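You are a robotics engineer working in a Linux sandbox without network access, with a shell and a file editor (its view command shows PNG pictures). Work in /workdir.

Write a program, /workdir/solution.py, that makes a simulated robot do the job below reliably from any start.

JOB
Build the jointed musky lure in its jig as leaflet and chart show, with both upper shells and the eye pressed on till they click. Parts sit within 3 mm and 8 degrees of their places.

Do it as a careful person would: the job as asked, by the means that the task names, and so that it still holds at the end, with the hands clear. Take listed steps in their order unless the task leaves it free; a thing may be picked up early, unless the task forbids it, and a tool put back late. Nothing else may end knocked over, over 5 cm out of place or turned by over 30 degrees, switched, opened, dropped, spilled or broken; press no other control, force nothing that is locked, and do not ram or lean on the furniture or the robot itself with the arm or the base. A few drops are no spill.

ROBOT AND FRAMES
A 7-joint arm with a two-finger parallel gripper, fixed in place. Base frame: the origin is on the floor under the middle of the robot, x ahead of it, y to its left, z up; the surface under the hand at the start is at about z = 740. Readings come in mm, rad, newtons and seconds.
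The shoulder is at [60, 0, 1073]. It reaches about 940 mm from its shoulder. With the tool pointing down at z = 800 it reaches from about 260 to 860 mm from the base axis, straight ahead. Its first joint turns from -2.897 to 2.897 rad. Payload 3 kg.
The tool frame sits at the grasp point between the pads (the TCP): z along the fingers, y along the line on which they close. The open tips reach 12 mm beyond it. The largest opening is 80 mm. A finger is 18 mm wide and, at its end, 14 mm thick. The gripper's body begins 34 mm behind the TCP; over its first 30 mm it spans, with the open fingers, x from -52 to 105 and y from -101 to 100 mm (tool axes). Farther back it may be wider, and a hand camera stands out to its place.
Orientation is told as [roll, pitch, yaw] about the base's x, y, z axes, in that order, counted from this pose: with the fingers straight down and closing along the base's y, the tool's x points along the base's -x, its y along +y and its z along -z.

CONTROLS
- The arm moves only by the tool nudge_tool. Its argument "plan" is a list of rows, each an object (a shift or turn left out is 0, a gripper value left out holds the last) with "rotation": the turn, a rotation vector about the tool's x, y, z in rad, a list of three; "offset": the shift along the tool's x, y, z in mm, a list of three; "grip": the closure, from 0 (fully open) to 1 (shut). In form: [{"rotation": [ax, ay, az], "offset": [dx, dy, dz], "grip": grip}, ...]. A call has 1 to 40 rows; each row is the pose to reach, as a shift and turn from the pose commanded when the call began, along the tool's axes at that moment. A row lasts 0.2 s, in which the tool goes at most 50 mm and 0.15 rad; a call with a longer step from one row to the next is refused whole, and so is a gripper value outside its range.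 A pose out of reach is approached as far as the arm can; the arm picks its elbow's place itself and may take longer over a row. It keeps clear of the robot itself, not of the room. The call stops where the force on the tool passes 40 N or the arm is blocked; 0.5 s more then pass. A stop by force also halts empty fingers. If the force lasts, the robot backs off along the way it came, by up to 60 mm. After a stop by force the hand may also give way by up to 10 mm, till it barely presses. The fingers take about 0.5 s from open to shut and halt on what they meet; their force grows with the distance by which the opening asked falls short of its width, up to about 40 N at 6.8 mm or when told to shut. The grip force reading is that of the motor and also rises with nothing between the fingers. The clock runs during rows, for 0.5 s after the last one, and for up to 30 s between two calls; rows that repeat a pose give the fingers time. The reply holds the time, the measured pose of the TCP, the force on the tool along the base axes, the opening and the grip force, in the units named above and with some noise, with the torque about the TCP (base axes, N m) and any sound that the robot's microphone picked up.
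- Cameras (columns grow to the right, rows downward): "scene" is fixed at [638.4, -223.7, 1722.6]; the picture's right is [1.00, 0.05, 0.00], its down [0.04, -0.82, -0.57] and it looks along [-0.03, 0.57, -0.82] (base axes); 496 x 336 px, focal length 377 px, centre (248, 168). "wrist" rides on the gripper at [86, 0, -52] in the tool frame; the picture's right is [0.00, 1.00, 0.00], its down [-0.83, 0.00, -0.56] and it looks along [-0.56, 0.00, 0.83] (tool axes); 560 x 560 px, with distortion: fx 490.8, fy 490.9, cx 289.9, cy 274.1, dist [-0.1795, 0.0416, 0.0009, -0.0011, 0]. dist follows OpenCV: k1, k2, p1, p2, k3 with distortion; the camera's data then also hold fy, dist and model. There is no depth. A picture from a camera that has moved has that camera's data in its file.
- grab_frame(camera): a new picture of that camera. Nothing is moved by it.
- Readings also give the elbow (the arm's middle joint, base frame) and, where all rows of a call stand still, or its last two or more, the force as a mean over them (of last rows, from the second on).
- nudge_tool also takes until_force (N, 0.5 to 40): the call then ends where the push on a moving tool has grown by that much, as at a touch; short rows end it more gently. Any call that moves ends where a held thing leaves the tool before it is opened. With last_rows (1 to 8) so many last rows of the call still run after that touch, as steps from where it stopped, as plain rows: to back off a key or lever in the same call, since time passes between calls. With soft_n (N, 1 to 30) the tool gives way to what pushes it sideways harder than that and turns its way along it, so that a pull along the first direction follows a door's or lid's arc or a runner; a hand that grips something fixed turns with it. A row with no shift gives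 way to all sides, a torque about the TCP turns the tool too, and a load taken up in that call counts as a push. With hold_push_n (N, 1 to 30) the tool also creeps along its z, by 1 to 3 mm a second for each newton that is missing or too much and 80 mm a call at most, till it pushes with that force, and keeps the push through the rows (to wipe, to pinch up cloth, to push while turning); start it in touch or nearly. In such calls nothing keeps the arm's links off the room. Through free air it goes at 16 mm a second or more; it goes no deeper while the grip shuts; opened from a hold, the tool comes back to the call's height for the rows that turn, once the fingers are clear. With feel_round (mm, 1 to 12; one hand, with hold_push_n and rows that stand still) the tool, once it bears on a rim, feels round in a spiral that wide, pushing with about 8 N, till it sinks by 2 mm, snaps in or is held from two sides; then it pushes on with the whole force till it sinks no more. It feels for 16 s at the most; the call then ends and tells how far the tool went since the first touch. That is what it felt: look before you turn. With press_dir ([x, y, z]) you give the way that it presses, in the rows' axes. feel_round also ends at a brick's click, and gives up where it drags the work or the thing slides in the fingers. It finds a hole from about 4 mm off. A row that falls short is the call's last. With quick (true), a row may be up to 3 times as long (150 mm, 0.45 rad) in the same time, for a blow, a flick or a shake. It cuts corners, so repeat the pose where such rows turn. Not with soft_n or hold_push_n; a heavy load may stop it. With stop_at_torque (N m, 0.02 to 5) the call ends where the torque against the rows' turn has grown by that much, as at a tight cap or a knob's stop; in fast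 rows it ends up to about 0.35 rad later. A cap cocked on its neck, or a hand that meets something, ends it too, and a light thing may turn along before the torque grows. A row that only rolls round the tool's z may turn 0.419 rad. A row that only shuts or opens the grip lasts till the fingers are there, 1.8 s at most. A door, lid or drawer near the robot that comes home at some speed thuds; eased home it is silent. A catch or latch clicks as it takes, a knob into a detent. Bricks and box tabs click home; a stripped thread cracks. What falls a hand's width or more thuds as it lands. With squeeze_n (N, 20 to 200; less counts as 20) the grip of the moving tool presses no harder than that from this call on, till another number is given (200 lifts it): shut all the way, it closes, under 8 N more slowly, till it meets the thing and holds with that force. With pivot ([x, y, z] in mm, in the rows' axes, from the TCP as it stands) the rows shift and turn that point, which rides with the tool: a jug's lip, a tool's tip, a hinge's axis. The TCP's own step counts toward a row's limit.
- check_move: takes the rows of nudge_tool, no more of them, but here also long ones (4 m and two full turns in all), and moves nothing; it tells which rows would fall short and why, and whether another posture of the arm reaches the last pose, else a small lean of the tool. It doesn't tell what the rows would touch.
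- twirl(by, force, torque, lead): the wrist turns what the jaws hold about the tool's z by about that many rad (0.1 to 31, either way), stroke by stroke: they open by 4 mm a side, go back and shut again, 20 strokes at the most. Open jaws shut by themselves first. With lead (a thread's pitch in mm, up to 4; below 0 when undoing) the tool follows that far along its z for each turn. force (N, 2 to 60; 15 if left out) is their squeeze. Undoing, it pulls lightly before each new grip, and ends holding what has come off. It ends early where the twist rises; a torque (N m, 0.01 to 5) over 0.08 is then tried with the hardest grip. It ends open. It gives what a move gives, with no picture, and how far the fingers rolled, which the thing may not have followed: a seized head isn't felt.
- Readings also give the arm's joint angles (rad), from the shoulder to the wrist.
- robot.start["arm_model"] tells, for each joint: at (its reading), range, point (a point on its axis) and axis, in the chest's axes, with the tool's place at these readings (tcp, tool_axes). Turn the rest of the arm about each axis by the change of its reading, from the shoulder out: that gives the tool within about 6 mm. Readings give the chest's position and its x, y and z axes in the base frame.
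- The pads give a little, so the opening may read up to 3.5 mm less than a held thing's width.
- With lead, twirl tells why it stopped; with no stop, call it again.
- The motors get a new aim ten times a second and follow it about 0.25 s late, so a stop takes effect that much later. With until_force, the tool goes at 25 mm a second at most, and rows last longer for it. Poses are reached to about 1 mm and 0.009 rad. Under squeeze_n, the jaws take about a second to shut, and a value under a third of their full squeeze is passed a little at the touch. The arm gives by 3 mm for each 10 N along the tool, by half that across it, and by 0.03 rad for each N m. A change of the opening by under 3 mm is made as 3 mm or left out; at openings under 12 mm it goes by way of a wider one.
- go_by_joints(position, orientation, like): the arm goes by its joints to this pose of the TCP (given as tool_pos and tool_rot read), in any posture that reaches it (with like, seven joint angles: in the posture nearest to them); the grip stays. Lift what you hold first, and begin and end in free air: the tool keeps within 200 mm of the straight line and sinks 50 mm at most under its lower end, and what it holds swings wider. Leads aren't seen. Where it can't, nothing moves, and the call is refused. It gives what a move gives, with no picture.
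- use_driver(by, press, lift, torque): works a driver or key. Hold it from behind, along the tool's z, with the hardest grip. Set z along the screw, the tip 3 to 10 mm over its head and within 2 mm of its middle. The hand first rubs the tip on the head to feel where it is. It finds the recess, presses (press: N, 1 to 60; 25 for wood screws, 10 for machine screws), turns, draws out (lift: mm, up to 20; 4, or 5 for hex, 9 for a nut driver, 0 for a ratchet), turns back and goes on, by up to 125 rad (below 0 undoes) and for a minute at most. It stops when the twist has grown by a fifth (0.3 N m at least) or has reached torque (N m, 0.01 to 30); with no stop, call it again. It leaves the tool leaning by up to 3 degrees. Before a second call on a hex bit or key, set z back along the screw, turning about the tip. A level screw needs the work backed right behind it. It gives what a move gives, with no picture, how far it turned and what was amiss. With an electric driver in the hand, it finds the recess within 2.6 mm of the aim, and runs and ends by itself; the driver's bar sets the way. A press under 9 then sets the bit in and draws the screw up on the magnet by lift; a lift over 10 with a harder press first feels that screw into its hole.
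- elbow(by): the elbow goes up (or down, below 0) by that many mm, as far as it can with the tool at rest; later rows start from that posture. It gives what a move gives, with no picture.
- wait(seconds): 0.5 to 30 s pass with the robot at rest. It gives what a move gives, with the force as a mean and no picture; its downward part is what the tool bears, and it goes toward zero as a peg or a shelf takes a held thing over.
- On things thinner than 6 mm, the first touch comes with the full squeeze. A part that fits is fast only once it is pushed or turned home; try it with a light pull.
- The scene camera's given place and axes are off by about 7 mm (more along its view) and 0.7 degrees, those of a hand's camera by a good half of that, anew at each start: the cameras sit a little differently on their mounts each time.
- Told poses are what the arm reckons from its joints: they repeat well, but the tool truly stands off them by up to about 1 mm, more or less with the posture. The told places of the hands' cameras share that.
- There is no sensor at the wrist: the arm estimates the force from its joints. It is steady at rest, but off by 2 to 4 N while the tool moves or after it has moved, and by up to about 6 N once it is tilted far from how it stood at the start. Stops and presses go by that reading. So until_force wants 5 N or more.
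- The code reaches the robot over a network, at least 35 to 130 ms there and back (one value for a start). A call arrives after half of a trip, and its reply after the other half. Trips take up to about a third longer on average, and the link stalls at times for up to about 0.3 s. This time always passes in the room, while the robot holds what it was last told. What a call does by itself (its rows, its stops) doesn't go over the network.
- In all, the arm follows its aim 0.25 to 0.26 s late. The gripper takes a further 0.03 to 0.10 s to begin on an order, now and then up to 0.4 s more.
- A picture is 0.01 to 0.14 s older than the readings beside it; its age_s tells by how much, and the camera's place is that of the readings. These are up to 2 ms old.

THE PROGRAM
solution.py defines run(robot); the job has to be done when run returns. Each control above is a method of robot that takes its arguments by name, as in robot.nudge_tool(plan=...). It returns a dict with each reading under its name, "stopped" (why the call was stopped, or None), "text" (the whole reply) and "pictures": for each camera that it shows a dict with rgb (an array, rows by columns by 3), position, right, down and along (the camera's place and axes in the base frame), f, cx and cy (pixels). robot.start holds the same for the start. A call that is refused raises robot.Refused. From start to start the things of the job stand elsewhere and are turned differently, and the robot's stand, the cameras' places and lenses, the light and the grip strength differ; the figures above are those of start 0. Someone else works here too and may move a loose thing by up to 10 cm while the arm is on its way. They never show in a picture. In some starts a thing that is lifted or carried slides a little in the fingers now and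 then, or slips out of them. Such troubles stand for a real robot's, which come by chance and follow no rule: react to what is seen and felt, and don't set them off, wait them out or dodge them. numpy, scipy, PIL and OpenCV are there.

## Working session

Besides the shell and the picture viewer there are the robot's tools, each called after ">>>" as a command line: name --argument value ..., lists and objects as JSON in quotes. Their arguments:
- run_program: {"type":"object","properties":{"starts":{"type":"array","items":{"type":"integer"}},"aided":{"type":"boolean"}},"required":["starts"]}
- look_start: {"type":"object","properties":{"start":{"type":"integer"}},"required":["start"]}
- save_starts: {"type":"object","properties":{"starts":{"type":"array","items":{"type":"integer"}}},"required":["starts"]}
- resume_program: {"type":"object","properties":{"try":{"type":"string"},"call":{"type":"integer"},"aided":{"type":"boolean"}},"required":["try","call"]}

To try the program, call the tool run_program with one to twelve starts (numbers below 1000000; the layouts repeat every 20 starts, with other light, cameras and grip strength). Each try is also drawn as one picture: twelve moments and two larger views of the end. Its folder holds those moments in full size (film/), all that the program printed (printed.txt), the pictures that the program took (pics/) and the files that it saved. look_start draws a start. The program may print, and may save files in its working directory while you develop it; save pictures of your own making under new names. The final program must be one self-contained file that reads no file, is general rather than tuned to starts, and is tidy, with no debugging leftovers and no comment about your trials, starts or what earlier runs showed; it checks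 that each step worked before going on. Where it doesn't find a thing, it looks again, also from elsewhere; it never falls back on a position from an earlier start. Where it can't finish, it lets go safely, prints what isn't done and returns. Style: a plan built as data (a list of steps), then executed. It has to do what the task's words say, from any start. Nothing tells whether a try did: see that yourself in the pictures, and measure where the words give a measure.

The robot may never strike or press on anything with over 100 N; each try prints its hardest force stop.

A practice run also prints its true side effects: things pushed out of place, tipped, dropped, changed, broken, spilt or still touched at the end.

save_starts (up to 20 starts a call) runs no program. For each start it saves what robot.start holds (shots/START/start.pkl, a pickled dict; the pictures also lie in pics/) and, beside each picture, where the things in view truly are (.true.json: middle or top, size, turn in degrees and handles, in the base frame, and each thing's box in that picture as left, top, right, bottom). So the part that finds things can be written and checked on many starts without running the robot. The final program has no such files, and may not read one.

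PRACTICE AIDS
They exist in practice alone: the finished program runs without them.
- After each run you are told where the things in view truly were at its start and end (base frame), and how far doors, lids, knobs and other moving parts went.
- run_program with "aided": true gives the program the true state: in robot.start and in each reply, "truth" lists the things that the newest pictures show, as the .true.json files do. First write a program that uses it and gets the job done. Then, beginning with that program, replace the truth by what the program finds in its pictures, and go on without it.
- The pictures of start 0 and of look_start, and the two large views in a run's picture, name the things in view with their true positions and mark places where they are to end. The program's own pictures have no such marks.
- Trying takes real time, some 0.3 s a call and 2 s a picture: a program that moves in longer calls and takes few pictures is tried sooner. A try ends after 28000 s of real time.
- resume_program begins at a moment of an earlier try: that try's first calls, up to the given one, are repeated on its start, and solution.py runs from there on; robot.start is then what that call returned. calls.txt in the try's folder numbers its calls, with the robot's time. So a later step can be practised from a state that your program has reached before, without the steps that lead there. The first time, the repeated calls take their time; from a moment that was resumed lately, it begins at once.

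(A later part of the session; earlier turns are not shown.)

>>> run_program --starts '[2000,2001,2002,2003,2004,2005,2006,2007]' --aided false

```text
start 2000: the program ran to its end; ended at 340 s after 130 calls; force stops 0; side effects: none; picture: runs/032_start2000/film.png
truly, at the start (base frame, mm): lower head shell middle [226.0, 548.0, 749.0], turned 112.0 degrees; lower tail shell middle [282.0, 738.0, 749.0], turned -143.0 degrees; wire hanger middle [426.0, 308.0, 748.0], turned -179.0 degrees; wire hanger middle [462.0, 592.0, 748.0], turned 138.0 degrees; wire hanger middle [440.0, 723.0, 748.0], turned -25.0 degrees; wire hanger middle [321.0, 469.0, 748.0], turned -102.0 degrees; joint link middle [399.0, 369.0, 748.0], turned 31.0 degrees; large ballast slug middle [804.0, 342.0, 748.0], turned -142.0 degrees; small ballast slug middle [565.0, 251.0, 748.0], turned 121.0 degrees; rattle chamber middle [571.0, 518.0, 748.0], turned -151.0 degrees; diving lip middle [731.0, 365.0, 763.0], turned -62.0 degrees; upper head shell middle [897.0, 124.0, 751.0], turned -146.0 degrees; upper tail shell middle [744.0, 210.0, 749.0], turned 29.0 degrees; glass eye middle [693.0, 294.0, 745.0], turned 48.0 degrees
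truly, at the end (base frame, mm): lower head shell middle [226.0, 548.0, 749.0], turned 112.0 degrees; lower tail shell middle [282.0, 738.0, 749.0], turned -143.0 degrees; wire hanger middle [426.0, 308.0, 748.0], turned -179.0 degrees; wire hanger middle [462.0, 592.0, 748.0], turned 138.0 degrees; wire hanger middle [321.0, 469.0, 748.0], turned -102.0 degrees; joint link middle [399.0, 369.0, 748.0], turned 31.0 degrees; large ballast slug middle [804.0, 342.0, 748.0], turned -142.0 degrees; small ballast slug middle [565.0, 251.0, 748.0], turned 121.0 degrees; rattle chamber middle [571.0, 518.0, 748.0], turned -151.0 degrees; diving lip middle [731.0, 365.0, 763.0], turned -62.0 degrees; upper head shell middle [897.0, 124.0, 751.0], turned -146.0 degrees; upper tail shell middle [744.0, 210.0, 749.0], turned 29.0 degrees; slotted block middle [727.0, 363.0, 747.0], turned -62.0 degrees; lure chart middle [913.0, 440.0, 873.0], turned -43.0 degrees; leaflet middle [612.0, 807.0, 873.0], turned -43.0 degrees
Stopped: the lower tail shell is not to be seen. Not done: lower tail shell, lower head shell, joint link, rattle chamber, small slug, large slug, wire hanger, wire hanger, wire hanger, wire hanger, diving lip, upper tail shell, upper head shell, glass eye.

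start 2001: the program ran to its end; ended at 454 s after 275 calls; force stops 1, the hardest at 40 N; side effects: none; picture: runs/032_start2001/film.png
truly, at the start (base frame, mm): lower head shell middle [229.0, 395.0, 749.0], turned 66.0 degrees; lower tail shell middle [374.0, 712.0, 749.0], turned 136.0 degrees; wire hanger middle [297.0, 603.0, 748.0], turned -66.0 degrees; wire hanger middle [509.0, 585.0, 748.0], turned -65.0 degrees; joint link middle [549.0, 608.0, 748.0], turned -39.0 degrees; large ballast slug middle [666.0, 227.0, 748.0], turned 22.0 degrees; small ballast slug middle [729.0, 295.0, 748.0], turned 23.0 degrees; rattle chamber middle [392.0, 384.0, 748.0], turned 5.0 degrees; diving lip middle [610.0, 526.0, 763.0], turned -77.0 degrees; upper head shell middle [407.0, 205.0, 751.0], turned 157.0 degrees; upper tail shell middle [797.0, 336.0, 749.0], turned 101.0 degrees; glass eye middle [576.0, 242.0, 745.0], turned -61.0 degrees
truly, at the end (base frame, mm): lower head shell middle [532.0, 422.0, 761.0], turned -45.0 degrees; lower tail shell middle [425.0, 529.0, 761.0], turned -45.0 degrees; wire hanger middle [406.0, 525.0, 769.0], turned -132.0 degrees; wire hanger middle [590.0, 363.0, 769.0], turned -45.0 degrees; wire hanger middle [391.0, 562.0, 769.0], turned 136.0 degrees; wire hanger middle [526.0, 393.0, 769.0], turned -133.0 degrees; joint link middle [465.0, 488.0, 769.0], turned -47.0 degrees; diving lip middle [542.0, 366.0, 770.0], turned -45.0 degrees; upper head shell middle [532.0, 422.0, 781.0], turned -45.0 degrees; upper tail shell middle [425.0, 529.0, 779.0], turned -45.0 degrees; glass eye middle [569.0, 385.0, 793.0], turned -61.0 degrees; slotted block middle [606.0, 525.0, 747.0], turned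 -77.0 degrees; leaflet middle [534.0, 855.0, 873.0], turned -45.0 degrees; lure chart middle [881.0, 541.0, 873.0], turned -40.0 degrees
Trying again: the lower tail shell is not where it was.
The lure is built.

start 2002: the program ran to its end; ended at 453 s after 279 calls; force stops 0; side effects: none; picture: runs/032_start2002/film.png
truly, at the start (base frame, mm): lower head shell middle [219.0, 577.0, 749.0], turned 30.0 degrees; lower tail shell middle [364.0, 820.0, 749.0], turned 119.0 degrees; wire hanger middle [441.0, 395.0, 748.0], turned 9.0 degrees; wire hanger middle [315.0, 394.0, 748.0], turned -173.0 degrees; wire hanger middle [221.0, 692.0, 748.0], turned -108.0 degrees; joint link middle [734.0, 451.0, 748.0], turned -30.0 degrees; large ballast slug middle [640.0, 271.0, 748.0], turned 42.0 degrees; small ballast slug middle [469.0, 326.0, 748.0], turned 15.0 degrees; rattle chamber middle [615.0, 530.0, 748.0], turned -50.0 degrees; diving lip middle [691.0, 512.0, 763.0], turned -61.0 degrees; upper head shell middle [727.0, 195.0, 751.0], turned -124.0 degrees; upper tail shell middle [519.0, 235.0, 749.0], turned 68.0 degrees; glass eye middle [737.0, 88.0, 745.0], turned 68.0 degrees; slotted block middle [687.0, 509.0, 747.0], turned -61.0 degrees
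truly, at the end (base frame, mm): lower head shell middle [533.0, 422.0, 761.0], turned -44.0 degrees; lower tail shell middle [426.0, 529.0, 761.0], turned -45.0 degrees; wire hanger middle [528.0, 394.0, 769.0], turned -132.0 degrees; wire hanger middle [406.0, 525.0, 769.0], turned -136.0 degrees; wire hanger middle [392.0, 562.0, 769.0], turned 135.0 degrees; wire hanger middle [591.0, 364.0, 769.0], turned -45.0 degrees; joint link middle [467.0, 488.0, 769.0], turned -46.0 degrees; diving lip middle [542.0, 367.0, 770.0], turned -45.0 degrees; upper head shell middle [533.0, 422.0, 781.0], turned -45.0 degrees; upper tail shell middle [426.0, 529.0, 779.0], turned -46.0 degrees; glass eye middle [570.0, 385.0, 793.0], turned 98.0 degrees; slotted block middle [687.0, 509.0, 747.0], turned -61.0 degrees; lure chart middle [886.0, 536.0, 873.0], turned -48.0 degrees
Trying again: the lower tail shell is not where it was.
Trying again: the part has slipped from the fingers.
The lure is built.

start 2003: the program ran to its end; ended at 623 s after 386 calls; force stops 0; side effects: none; picture: runs/032_start2003/film.png
truly, at the start (base frame, mm): lower head shell middle [307.0, 426.0, 749.0], turned -15.0 degrees; lower tail shell middle [230.0, 650.0, 749.0], turned -150.0 degrees; wire hanger middle [334.0, 623.0, 748.0], turned -42.0 degrees; wire hanger middle [585.0, 506.0, 748.0], turned 41.0 degrees; wire hanger middle [362.0, 822.0, 748.0], turned 75.0 degrees; wire hanger middle [341.0, 735.0, 748.0], turned -70.0 degrees; joint link middle [299.0, 794.0, 748.0], turned -116.0 degrees; large ballast slug middle [425.0, 288.0, 748.0], turned -20.0 degrees; small ballast slug middle [607.0, 137.0, 748.0], turned 3.0 degrees; rattle chamber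 middle [629.0, 460.0, 748.0], turned -27.0 degrees; diving lip middle [719.0, 433.0, 763.0], turned -17.0 degrees; upper head shell middle [829.0, 259.0, 751.0], turned -56.0 degrees; upper tail shell middle [725.0, 176.0, 749.0], turned -56.0 degrees; glass eye middle [504.0, 306.0, 745.0], turned 158.0 degrees
truly, at the end (base frame, mm): lower head shell middle [568.0, 388.0, 761.0], turned -45.0 degrees; lower tail shell middle [461.0, 494.0, 761.0], turned -45.0 degrees; wire hanger middle [427.0, 528.0, 769.0], turned 134.0 degrees; wire hanger middle [441.0, 489.0, 769.0], turned -136.0 degrees; wire hanger middle [627.0, 330.0, 769.0], turned -44.0 degrees; wire hanger middle [563.0, 360.0, 769.0], turned -133.0 degrees; joint link middle [502.0, 453.0, 769.0], turned 135.0 degrees; diving lip middle [577.0, 331.0, 770.0], turned -44.0 degrees; upper head shell middle [568.0, 388.0, 781.0], turned -45.0 degrees; upper tail shell middle [461.0, 494.0, 779.0], turned -45.0 degrees; glass eye middle [605.0, 351.0, 793.0], turned -156.0 degrees; slotted block middle [718.0, 428.0, 747.0], turned -17.0 degrees; lure chart middle [912.0, 492.0, 873.0], turned -51.0 degrees; leaflet middle [576.0, 832.0, 873.0], turned -46.0 degrees
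Trying again: the part has slipped from the fingers.
Trying again: the part has slipped from the fingers.
The lure is built.

start 2004: the program ran to its end; ended at 402 s after 252 calls; force stops 0; side effects: none; picture: runs/032_start2004/film.png
truly, at the start (base frame, mm): lower head shell middle [229.0, 414.0, 749.0], turned -29.0 degrees; lower tail shell middle [396.0, 672.0, 749.0], turned 18.0 degrees; wire hanger middle [376.0, 391.0, 748.0], turned 119.0 degrees; joint link middle [294.0, 697.0, 748.0], turned 156.0 degrees; large ballast slug middle [579.0, 577.0, 748.0], turned -93.0 degrees; small ballast slug middle [703.0, 306.0, 748.0], turned -56.0 degrees; rattle chamber middle [757.0, 383.0, 748.0], turned 31.0 degrees; diving lip middle [719.0, 456.0, 763.0], turned -33.0 degrees; upper head shell middle [690.0, 206.0, 751.0], turned 126.0 degrees; upper tail shell middle [662.0, 98.0, 749.0], turned 122.0 degrees; glass eye middle [761.0, 245.0, 745.0], turned 25.0 degrees; slotted block middle [716.0, 452.0, 747.0], turned -33.0 degrees
truly, at the end (base frame, mm): lower head shell middle [568.0, 387.0, 761.0], turned -45.0 degrees; lower tail shell middle [461.0, 494.0, 761.0], turned -45.0 degrees; wire hanger middle [563.0, 360.0, 769.0], turned -135.0 degrees; wire hanger middle [441.0, 489.0, 769.0], turned -135.0 degrees; wire hanger middle [426.0, 527.0, 769.0], turned 136.0 degrees; wire hanger middle [626.0, 328.0, 769.0], turned -46.0 degrees; joint link middle [502.0, 454.0, 769.0], turned 133.0 degrees; diving lip middle [577.0, 331.0, 770.0], turned -45.0 degrees; upper head shell middle [568.0, 387.0, 781.0], turned -45.0 degrees; upper tail shell middle [461.0, 494.0, 779.0], turned -45.0 degrees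; glass eye middle [605.0, 350.0, 793.0], turned 40.0 degrees; slotted block middle [716.0, 452.0, 747.0], turned -33.0 degrees; lure chart middle [905.0, 498.0, 873.0], turned -45.0 degrees; leaflet middle [574.0, 812.0, 873.0], turned -41.0 degrees
Trying again: the large slug is not where it was.
The lure is built.

start 2005: the program ran to its end; ended at 463 s after 277 calls; force stops 0; side effects: none; picture: runs/032_start2005/film.png
truly, at the start (base frame, mm): lower head shell middle [313.0, 383.0, 749.0], turned -105.0 degrees; lower tail shell middle [237.0, 660.0, 749.0], turned -69.0 degrees; joint link middle [156.0, 554.0, 748.0], turned -70.0 degrees; large ballast slug middle [518.0, 159.0, 748.0], turned -105.0 degrees; small ballast slug middle [479.0, 264.0, 748.0], turned -132.0 degrees; rattle chamber middle [456.0, 356.0, 748.0], turned -133.0 degrees; diving lip middle [624.0, 467.0, 763.0], turned -43.0 degrees; upper head shell middle [836.0, 272.0, 751.0], turned -31.0 degrees; upper tail shell middle [507.0, 601.0, 749.0], turned 111.0 degrees; glass eye middle [587.0, 565.0, 745.0], turned -131.0 degrees; slotted block middle [621.0, 464.0, 747.0], turned -43.0 degrees
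truly, at the end (base frame, mm): lower head shell middle [497.0, 458.0, 761.0], turned -45.0 degrees; lower tail shell middle [390.0, 564.0, 761.0], turned -44.0 degrees; wire hanger middle [493.0, 431.0, 769.0], turned -134.0 degrees; wire hanger middle [371.0, 559.0, 769.0], turned -132.0 degrees; wire hanger middle [355.0, 597.0, 769.0], turned 137.0 degrees; wire hanger middle [556.0, 400.0, 769.0], turned -46.0 degrees; joint link middle [432.0, 524.0, 769.0], turned 134.0 degrees; diving lip middle [507.0, 402.0, 770.0], turned -43.0 degrees; upper head shell middle [497.0, 458.0, 781.0], turned -45.0 degrees; upper tail shell middle [390.0, 564.0, 779.0], turned -44.0 degrees; glass eye middle [534.0, 421.0, 793.0], turned -115.0 degrees; slotted block middle [621.0, 464.0, 747.0], turned -43.0 degrees; leaflet middle [471.0, 894.0, 873.0], turned -39.0 degrees; lure chart middle [857.0, 581.0, 873.0], turned -35.0 degrees
Trying again: the wire hanger is not in the fingers.
The lure is built.

start 2006: the program ran to its end; ended at 447 s after 274 calls; force stops 1, the hardest at 43 N; side effects: none; picture: runs/032_start2006/film.png
truly, at the start (base frame, mm): lower head shell middle [218.0, 437.0, 749.0], turned 104.0 degrees; lower tail shell middle [226.0, 645.0, 749.0], turned 108.0 degrees; wire hanger middle [304.0, 681.0, 748.0], turned 12.0 degrees; wire hanger middle [296.0, 504.0, 748.0], turned 138.0 degrees; wire hanger middle [406.0, 660.0, 748.0], turned -27.0 degrees; wire hanger middle [336.0, 786.0, 748.0], turned -72.0 degrees; joint link middle [526.0, 619.0, 748.0], turned -118.0 degrees; large ballast slug middle [745.0, 282.0, 748.0], turned 101.0 degrees; small ballast slug middle [489.0, 580.0, 748.0], turned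 -149.0 degrees; rattle chamber middle [729.0, 323.0, 748.0], turned 45.0 degrees; diving lip middle [659.0, 466.0, 763.0], turned -75.0 degrees; upper head shell middle [564.0, 112.0, 751.0], turned 174.0 degrees; upper tail shell middle [773.0, 80.0, 749.0], turned 31.0 degrees; glass eye middle [838.0, 175.0, 745.0], turned -87.0 degrees
truly, at the end (base frame, mm): lower head shell middle [532.0, 423.0, 761.0], turned -45.0 degrees; lower tail shell middle [426.0, 529.0, 761.0], turned -45.0 degrees; wire hanger middle [406.0, 524.0, 769.0], turned -136.0 degrees; wire hanger middle [527.0, 396.0, 769.0], turned -137.0 degrees; wire hanger middle [391.0, 562.0, 769.0], turned 137.0 degrees; wire hanger middle [591.0, 365.0, 769.0], turned -45.0 degrees; joint link middle [467.0, 489.0, 769.0], turned -45.0 degrees; diving lip middle [542.0, 368.0, 770.0], turned -47.0 degrees; upper head shell middle [532.0, 423.0, 781.0], turned -45.0 degrees; upper tail shell middle [426.0, 529.0, 779.0], turned -45.0 degrees; glass eye middle [569.0, 386.0, 793.0], turned -30.0 degrees; slotted block middle [654.0, 465.0, 747.0], turned -75.0 degrees; leaflet middle [536.0, 831.0, 873.0], turned -49.0 degrees; lure chart middle [894.0, 512.0, 873.0], turned -33.0 degrees
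The lure is built.

start 2007: the program ran to its end; ended at 456 s after 278 calls; force stops 0; side effects: none; picture: runs/032_start2007/film.png
truly, at the start (base frame, mm): lower head shell middle [186.0, 701.0, 749.0], turned -45.0 degrees; lower tail shell middle [88.0, 664.0, 749.0], turned -25.0 degrees; wire hanger middle [339.0, 796.0, 748.0], turned -167.0 degrees; wire hanger middle [343.0, 702.0, 748.0], turned -112.0 degrees; wire hanger middle [206.0, 788.0, 748.0], turned 132.0 degrees; wire hanger middle [312.0, 724.0, 748.0], turned -126.0 degrees; joint link middle [458.0, 647.0, 748.0], turned 82.0 degrees; large ballast slug middle [357.0, 450.0, 748.0], turned -21.0 degrees; small ballast slug middle [633.0, 355.0, 748.0], turned -178.0 degrees; rattle chamber middle [689.0, 328.0, 748.0], turned -34.0 degrees; diving lip middle [589.0, 572.0, 763.0], turned -61.0 degrees; upper head shell middle [490.0, 266.0, 751.0], turned 127.0 degrees; upper tail shell middle [758.0, 227.0, 749.0], turned 113.0 degrees; glass eye middle [525.0, 591.0, 745.0], turned -79.0 degrees
truly, at the end (base frame, mm): lower head shell middle [497.0, 458.0, 761.0], turned -45.0 degrees; lower tail shell middle [390.0, 564.0, 761.0], turned -44.0 degrees; wire hanger middle [556.0, 400.0, 769.0], turned -43.0 degrees; wire hanger middle [371.0, 559.0, 769.0], turned -135.0 degrees; wire hanger middle [492.0, 431.0, 769.0], turned -134.0 degrees; wire hanger middle [355.0, 597.0, 769.0], turned 137.0 degrees; joint link middle [431.0, 524.0, 769.0], turned -45.0 degrees; diving lip middle [507.0, 402.0, 770.0], turned -45.0 degrees; upper head shell middle [497.0, 458.0, 781.0], turned -45.0 degrees; upper tail shell middle [390.0, 564.0, 779.0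], turned -44.0 degrees; glass eye middle [534.0, 422.0, 793.0], turned 163.0 degrees; slotted block middle [585.0, 570.0, 747.0], turned -61.0 degrees; lure chart middle [831.0, 566.0, 873.0], turned -40.0 degrees; leaflet middle [504.0, 895.0, 873.0], turned -51.0 degrees
Trying again: the glass eye has slid in the fingers.
The lure is built.
```

```bash
cd /workdir; python3 - <<'EOF'
import glob,cv2,numpy as np
fs=sorted(glob.glob('runs/032_start2000/pics/*_wrist.png')); print(len(fs),[f.split('/')[-1][:3] for f in fs][:16])
t=[]
for f in fs[1:13]:
    im=cv2.resize(cv2.imread(f),(300,300),interpolation=cv2.INTER_AREA); cv2.putText(im,f.split('/')[-1][:3],(4,16),0,0.55,(255,255,255),1); t.append(im)
cv2.imwrite('dev/a.png',np.vstack([np.hstack(t[i:i+4]) for i in range(0,12,4)]))
EOF
cat runs/032_start2000/pics/$(ls runs/032_start2000/pics | grep wrist.json | sed -n 3p)
```

```text
66 ['000', '002', '005', '007', '009', '012', '014', '016', '019', '021', '024', '026', '029', '031', '033', '036']
{"position": [149.7, 331.4, 1067.8], "right": [-0.9635, 0.2677, 0.0003], "down": [0.2216, 0.7971, 0.5617], "along": [0.1502, 0.5413, -0.8273], "f": 490.8, "cx": 289.9, "cy": 274.1, "fy": 490.9, "dist": [-0.1795, 0.0416, 0.0009, -0.0011, 0], "model": "radial", "age_s": 0.104}
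```

View /workdir/dev/a.png

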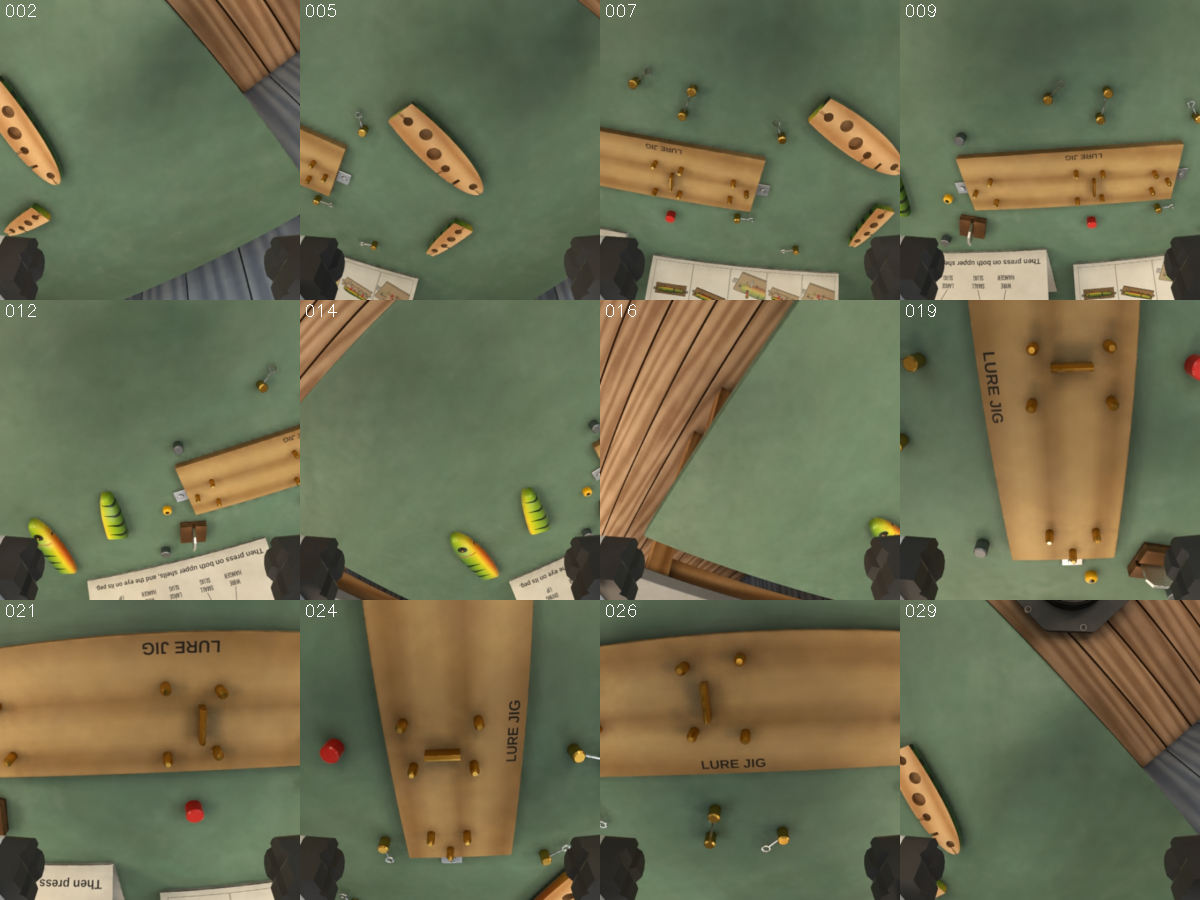

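```bash
cd /workdir; ls; ls src dev; wc -l src/*.py
```

```text
build.sh
dev
final.sh
pics
runs
shots
solution.py
src
start0
dev:
a.png
b.png
base0.py
base1.py
c.png
cal1.py
cal15.pkl
cal2.py
clicks.py
dbg.py
drops.py
ed.py
events.py
exp1.py
exp2.py
exp3.py
exp4.py
exp5.py
exp6.py
exp7.py
exp8.py
exp9.py
final_026.py
final_032.py
fitlib.py
geo.py
hist.py
hunted.pkl
hunted16.pkl
hunts.py
in_a.png
in_b.png
in_c.png
inside.py
lg.sh
lipkick.py
m0.png
m1010.png
m12.png
m18.png
m6.png
mk.py
mont.py
mv.sh
off.py
rel.py
s0.png
shape1.py
shape2.py
shape3.py
sol.py
src_013
src_015
src_016
src_017
src_022
src_028
stat.py
survey.pkl
t.py
t1.py
t10.py
t11.py
t12.py
t13.py
t14.py
t15.py
t16.py
t17.py
t18.py
t19.py
t2.py
t20.py
t21.py
t22.py
t23.py
t24.py
t25.py
t26.py
t27.py
t28.py
t29.py
t3.py
t30.py
t31.py
t4.py
t40.py
t41.py
t42.py
t43.py
t44.py
t45.py
t46.py
t47.py
t48.py
t49.py
t5.py
t50.py
t51.py
t52.py
t53.py
t6.py
t60.py
t61.py
t62.py
t63.py
t64.py
t65.py
t65_028_start1010.txt
t65_028_start88.txt
t65_028_start89.txt
t65_028_start90.txt
t66.py
t7.py
t70.py
t71.py
t72.py
t8.py
t9.py
tr.sh
verify.py

src:
0_base.py
1_shapes.py
2_fit.py
3_find.py
3_trace.py
4_arm.py
5_room.py
6_job.py
    77 src/0_base.py
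   153 src/1_shapes.py
   228 src/2_fit.py
   257 src/3_find.py
   178 src/3_trace.py
   160 src/4_arm.py
   289 src/5_room.py
   689 src/6_job.py
  2031 total
```

```bash
cd /workdir; cat src/3_find.py
```

```text
# ---------------------------------------------------------------- finding things on the table

FAINT = 0.35          # a fit of less quality than this shows nothing
CLEAR = 0.42          # the least quality of a fit in a close look
SURE = 0.55           # a fit of more quality than this leaves no doubt


def chroma(image):
    log = np.log(image + 6)
    return np.stack([log[..., 0] - log[..., 1], log[..., 2] - log[..., 1]], -1)


def table_chroma(views):
    """The commonest colour in the pictures, which is the table's."""
    values = np.vstack([chroma(v.image[::4, ::4])[v.cover()[::4, ::4] > 0] for v in views])
    middle = np.median(values, 0)
    for _ in range(5):
        middle = values[norm(values - middle, axis=1) < 0.12].mean(0)
    return middle


class Chart:
    """The pictures laid flat, at the height of the parts' middles, and sorted by colour."""

    def __init__(self, views, table_colour, cell=1.5):
        self.cell = cell
        corners = np.vstack([self.footprint(v) for v in views])
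        self.low = corners.min(0)
        columns, rows = np.ceil((corners.max(0) - self.low) / cell).astype(int)
        self.grid = (np.stack(np.meshgrid(np.arange(columns), np.arange(rows)), -1) * cell + self.low).astype(np.float32)
        total, weight = np.zeros((rows, columns, 3), np.float32), np.zeros((rows, columns), np.float32)
        for view in views:
            (left, top), (right, bottom) = np.sort(self.cells(self.footprint(view)), 0)[[0, -1]].astype(int)
            window = np.s_[top:bottom, left:right]
            local = apply(inv(view.camera), np.dstack([self.grid[window], np.full(weight[window].shape, TABLE + 8)]))
            at = view.pixels(local.astype(np.float32))
            inside = np.minimum(cv2.distanceTransform(view.cover(margin=12), cv2.DIST_L2, 3), 30)
            w = lookup(inside, at) ** 2 * (local[..., 2] > 30) * (300 / norm(local, axis=-1)) ** 10
            total[window] += lookup(view.image, at) * w[..., None]
            weight[window] += w
        self.seen = weight > 0
        self.inner = cv2.erode(self.seen.astype(np.uint8), disc(4))
        image = cv2.GaussianBlur(total / np.maximum(weight, 1e-30)[..., None], (0, 0), 0.7)
        red, blue = np.moveaxis(chroma(image) - table_colour, -1, 0)
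        self.red, self.blue = red, blue
        self.warm = self.seen & ((red > 0.24) | (blue < -0.25))
        self.gray = self.seen & ~self.warm & (red + blue > 0.18)
        self.table = self.seen & ~self.warm & ~self.gray

    @staticmethod
    def footprint(view):
        rays = np.array([[x, y, 1] for x in (-0.72, 0, 0.72) for y in (-0.72, 0.72)]) @ view.camera[:3, :3].T
        eye = view.camera[:3, 3]
        spots = eye[:2] + rays[:, :2] * (eye[2] - TABLE) / np.maximum(-rays[:, 2:], 0.05)
        return np.clip(spots, SHOULDER[:2] - 1100, SHOULDER[:2] + 1100)

    def cells(self, points):
        return (np.asarray(points)[..., :2] - self.low) / self.cell

    def blobs(self, mask, least, most=np.inf, close=0):
        """The connected patches of a mask whose area lies within the limits, as index arrays."""
        mask = mask.astype(np.uint8)
        if close:
            mask = cv2.morphologyEx(mask, cv2.MORPH_CLOSE, np.ones((close, close), np.uint8))
        count, labels, stats, _ = cv2.connectedComponentsWithStats(mask)
        for i in range(1, count):
            left, top, width, height, area = stats[i]
            if least <= area * self.cell ** 2 <= most:
                rows, columns = np.nonzero(labels[top:top + height, left:left + width] == i)
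                yield rows + top, columns + left

    def shows(self, thing):
        """The share of a thing that lies well within the pictures."""
        return lookup(self.inner, self.cells(solid([thing])), cv2.INTER_NEAREST).mean()

    def around(self, blob, free, width=9.0):
        """The share of table in what was seen of a patch's surroundings."""
        pad = int(width / self.cell)
        top, left = max(blob[0].min() - pad, 0), max(blob[1].min() - pad, 0)
        window = np.s_[top:blob[0].max() + pad + 1, left:blob[1].max() + pad + 1]
        return (self.table & free)[window].sum() / max((self.seen & free)[window].sum() - len(blob[0]), 1)

    def shade(self, things, views, margin):
        """The cells behind which these things stand in any of the views."""
        mask = np.zeros(self.seen.shape, np.uint8)
        for thing in things:
            for view in facing(views, thing.pose, 3) or views[:1]:
                eye = view.camera[:3, 3]
                for body in thing.shape.bodies:
                    ray = apply(thing.pose, body) - eye
                    spots = eye + ray * (TABLE + 8 - eye[2]) / np.minimum(ray[:, 2:], -10)
                    cv2.fillConvexPoly(mask, cv2.convexHull(self.cells(spots).round().astype(np.int32)), 1)
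        return cv2.dilate(mask, disc(margin / self.cell)) > 0

    def match(self, outline, free, symmetry, count):
        """The places where a footprint covers coloured cells and has table all round it."""
        cell = 3 * self.cell
        signed = np.where(free, self.warm * 1.0 - self.table, 0).astype(np.float32)
        signed = cv2.resize(signed, None, fx=1 / 3, fy=1 / 3, interpolation=cv2.INTER_AREA)
        half = int(norm(outline[:, :2], axis=1).max() / cell) + 5
        best, best_yaw = np.full(signed.shape, -9.0), np.zeros(signed.shape)
        for yaw in np.linspace(0, symmetry, int(symmetry * half / 2), endpoint=False):
            inside = np.zeros((2 * half + 1,) * 2, np.uint8)
            corners = (apply(level(yaw=yaw), outline)[:, :2] / cell + half) * 16
            cv2.fillConvexPoly(inside, cv2.convexHull(corners.astype(np.int32)), 1, shift=4)
            rim = cv2.dilate(inside, disc(3)) - cv2.dilate(inside, disc(1))
            inside = cv2.erode(inside, disc(1))
            score = cv2.filter2D(signed, -1, inside / inside.sum() - rim / rim.sum(), borderType=cv2.BORDER_CONSTANT)
            best_yaw[score > best] = yaw
            best = np.maximum(best, score)
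        for _ in range(count):
            row, column = np.unravel_index(best.argmax(), best.shape)
            if best[row, column] < 1.3:
                return
            yield level(*self.low + cell * np.array([column, row]) + self.cell, TABLE, best_yaw[row, column])
            cv2.circle(best, (int(column), int(row)), int(45 / cell), -9, -1)


def disc(radius):
    return cv2.getStructuringElement(cv2.MORPH_ELLIPSE, (2 * int(round(radius)) + 1,) * 2)


def facing(views, T, count):
    """Those views, nearest first, that have a place in the picture."""
    shown = [v for v in views if lookup(v.cover(margin=8), v.project([T[:3, 3] + [0, 0, 8]]), cv2.INTER_NEAREST)[0]]
    return sorted(shown, key=lambda v: norm(v.camera[:3, 3] - T[:3, 3]))[:count]


@dataclass(eq=False)
class Thing:
    name: str
    pose: np.ndarray
    quality: float = 1.0
    step: object = None   # the step by which it was set in

    @property
    def shape(self):
        return SHAPES[self.name]

    @property
    def part(self):
        return 'diving lip' if self.name == 'block with lip' else self.name

    @property
    def fallen(self):
        """Whether it lies otherwise than level on the table or, for the lip, in its block."""
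        return self.name in HOLDS and not np.allclose(self.pose[2], [0, 0, 1, TABLE])

    def bodies(self):
        return [apply(self.pose, b) for b in self.shape.bodies]


def gap(a, b):
    """The level distance between two things; about 0 where they overlap."""
    return max(0, cKDTree(solid([a])[:, :2]).query(solid([b])[:, :2])[0].min() - 0.5)


def best_fit(views, guesses, shift, turn, hidden=(), count=2):
    """The best of some (name, pose) guesses, as a Thing, by the nearest `count` views."""
    views = facing(views, guesses[0][1], count) or views
    return max((Thing(name, *track(views, SHAPES[name], T, shift, turn, hidden)) for name, T in guesses),
               key=lambda thing: thing.quality)


def find_jig(chart, views):
    for T in chart.match(rectangle(-168, 168, -56, 56, 0), chart.seen, PI, 1):
        T = T @ level(yaw=PI) if np.cos(yaw_of(T) + PI / 2 - bearing(T[:3, 3])) < 0 else T
        return [best_fit(views, [('jig', T @ level(0, 10, JIG_HEIGHT))], 8, 0.05)]
    return []


def find_big(chart, views, fixed, lip_in_block):
    """The loose shells and the lip's block."""
    seen, free = [], ~chart.shade(fixed, views, 3)
    for end, outline in (('head', HEAD), ('tail', TAIL)):
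        for T in chart.match(shell_rim(outline, 0), free, 2 * PI, 3):
            middle = chart.cells(apply(T, levels(np.linspace(-35, 35, 15), [-8, 0, 8], [0])[:, :3, 3]))
            red, blue = lookup(chart.red, middle), lookup(chart.blue, middle)
            name = f"{'lower' if np.mean((red > 0.2) & (blue > -0.55)) > 0.5 else 'upper'} {end} shell"
            seen.append(best_fit(views, [(name, T), (name, T @ level(yaw=PI))], 8, 0.12))
        free &= ~chart.shade([t for t in seen if t.quality > 0.65], views, 3)
    for T in chart.match(rectangle(-24, 24, -24, 24, 0), free, PI / 2, 3):
        block = best_fit(views, [('block', T)], 8, 0.3)
        guesses = [('block with lip', block.pose @ level(yaw=k * PI / 2) @ LIP_IN_BLOCK) for k in range(4)]
        seen.append(best_fit(views, guesses, 2, 0.03) if lip_in_block else block)
    found = []
    for thing in sorted(seen, key=lambda t: -t.quality):
        if thing.quality > 0.5 and chart.shows(thing) > 0.8 and not any(t.name == thing.name or gap(t, thing) < 1 for t in found):
            found.append(thing)
    return found


def find_small(chart, views, big):
    """The slugs, rattle, eye and brass barrels, as if they stood; one that lies fits poorly."""
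    free = ~chart.shade(big, views, 4)
    hidden = [b for thing in big for b in thing.bodies()]
    gray = cv2.morphologyEx((chart.gray & free).astype(np.uint8), cv2.MORPH_OPEN, disc(2))
    found = []
    for mask in (chart.warm & free, gray):
        for blob in chart.blobs(mask, 50, 1900 if mask is gray else 1100):
            if chart.around(blob, free) < 0.55:
                continue
            red, blue = np.median(chart.red[blob]), np.median(chart.blue[blob])
            if mask is gray:
                names = ['small slug', 'large slug']
            else:
                names = ['rattle chamber'] if red + blue > 0.35 else ['barrel', 'glass eye']
            T = level(*chart.grid[blob].mean(0), TABLE)
            found.append(best_fit(views, [(name, T) for name in names], 10 if mask is gray else 5, 0, hidden))
    wired = find_wires(views, [t for t in found if t.name == 'barrel'], hidden)
    return wired + [t for t in found if t.name != 'barrel' and all(gap(t, w) > 1 for w in wired)]


def find_wires(views, barrels, hidden):
    """Tells the barrels apart by their wires: the link joins two, and a hanger ends in a ring."""
    links, found = [], []
    for a, b in combinations(barrels, 2):
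        if abs(apart(a.pose, b.pose) - 38) < 3:
            T = joining(a.pose, b.pose)
            merits = [best_of(v, wire(-11, 11), T @ levels([0], [0, -0.7, 0.7], [0]), v.cover()) for v in facing(views, T, 2) or views]
            links.append((np.max(merits), T, a, b))
    for merit, T, a, b in sorted(links, key=lambda link: -link[0])[:1]:
        if merit > 0.5:
            found.append(best_fit(views, [('joint link', T)], 1, 0.03))
            barrels = [t for t in barrels if t not in (a, b)]
    for barrel in barrels:
        T, _ = wire_direction(facing(views, barrel.pose, 2) or views, barrel.pose, hidden)
        found.append(best_fit(views, [('wire hanger', T)], 1, 0.03))
    return found


def wire_shown(view, T, mask):
    """The share of a hanger's wire and ring that a picture's mask leaves open."""
    return lookup(mask, view.project(apply(T, np.vstack(HANGER_WIRE.lines))), cv2.INTER_NEAREST).mean()


def wire_direction(views, barrel, hidden=()):
    """The pose of the hanger whose barrel stands so, and how well its wire shows."""
    fans = [barrel @ levels([0], [0], yaw + np.radians(2.5) * steps_within(3)) for yaw in ALL_ROUND]
    scores = []
    for view in views:
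        mask = view.cover(hidden)
        scores.append(np.concatenate([best_of(view, HANGER_WIRE, fan, mask) * wire_shown(view, fan[0], mask) ** 0.5
                                      for fan in fans]))
    scores = np.max(scores, 0)
    return np.vstack(fans)[scores.argmax()], scores.max()


def follow_wire(views, thing, hidden=()):
    """The thing as it is, or fitted anew if it is a hanger whose wire plainly points elsewhere."""
    if thing.name == 'wire hanger':
        T, plain = wire_direction(views, thing.pose)
        if plain > SURE and angle_between(T, thing.pose) > 0.1:
            return best_fit(views, [(thing.name, T)], 2, 0.05, hidden)
    return thing
```

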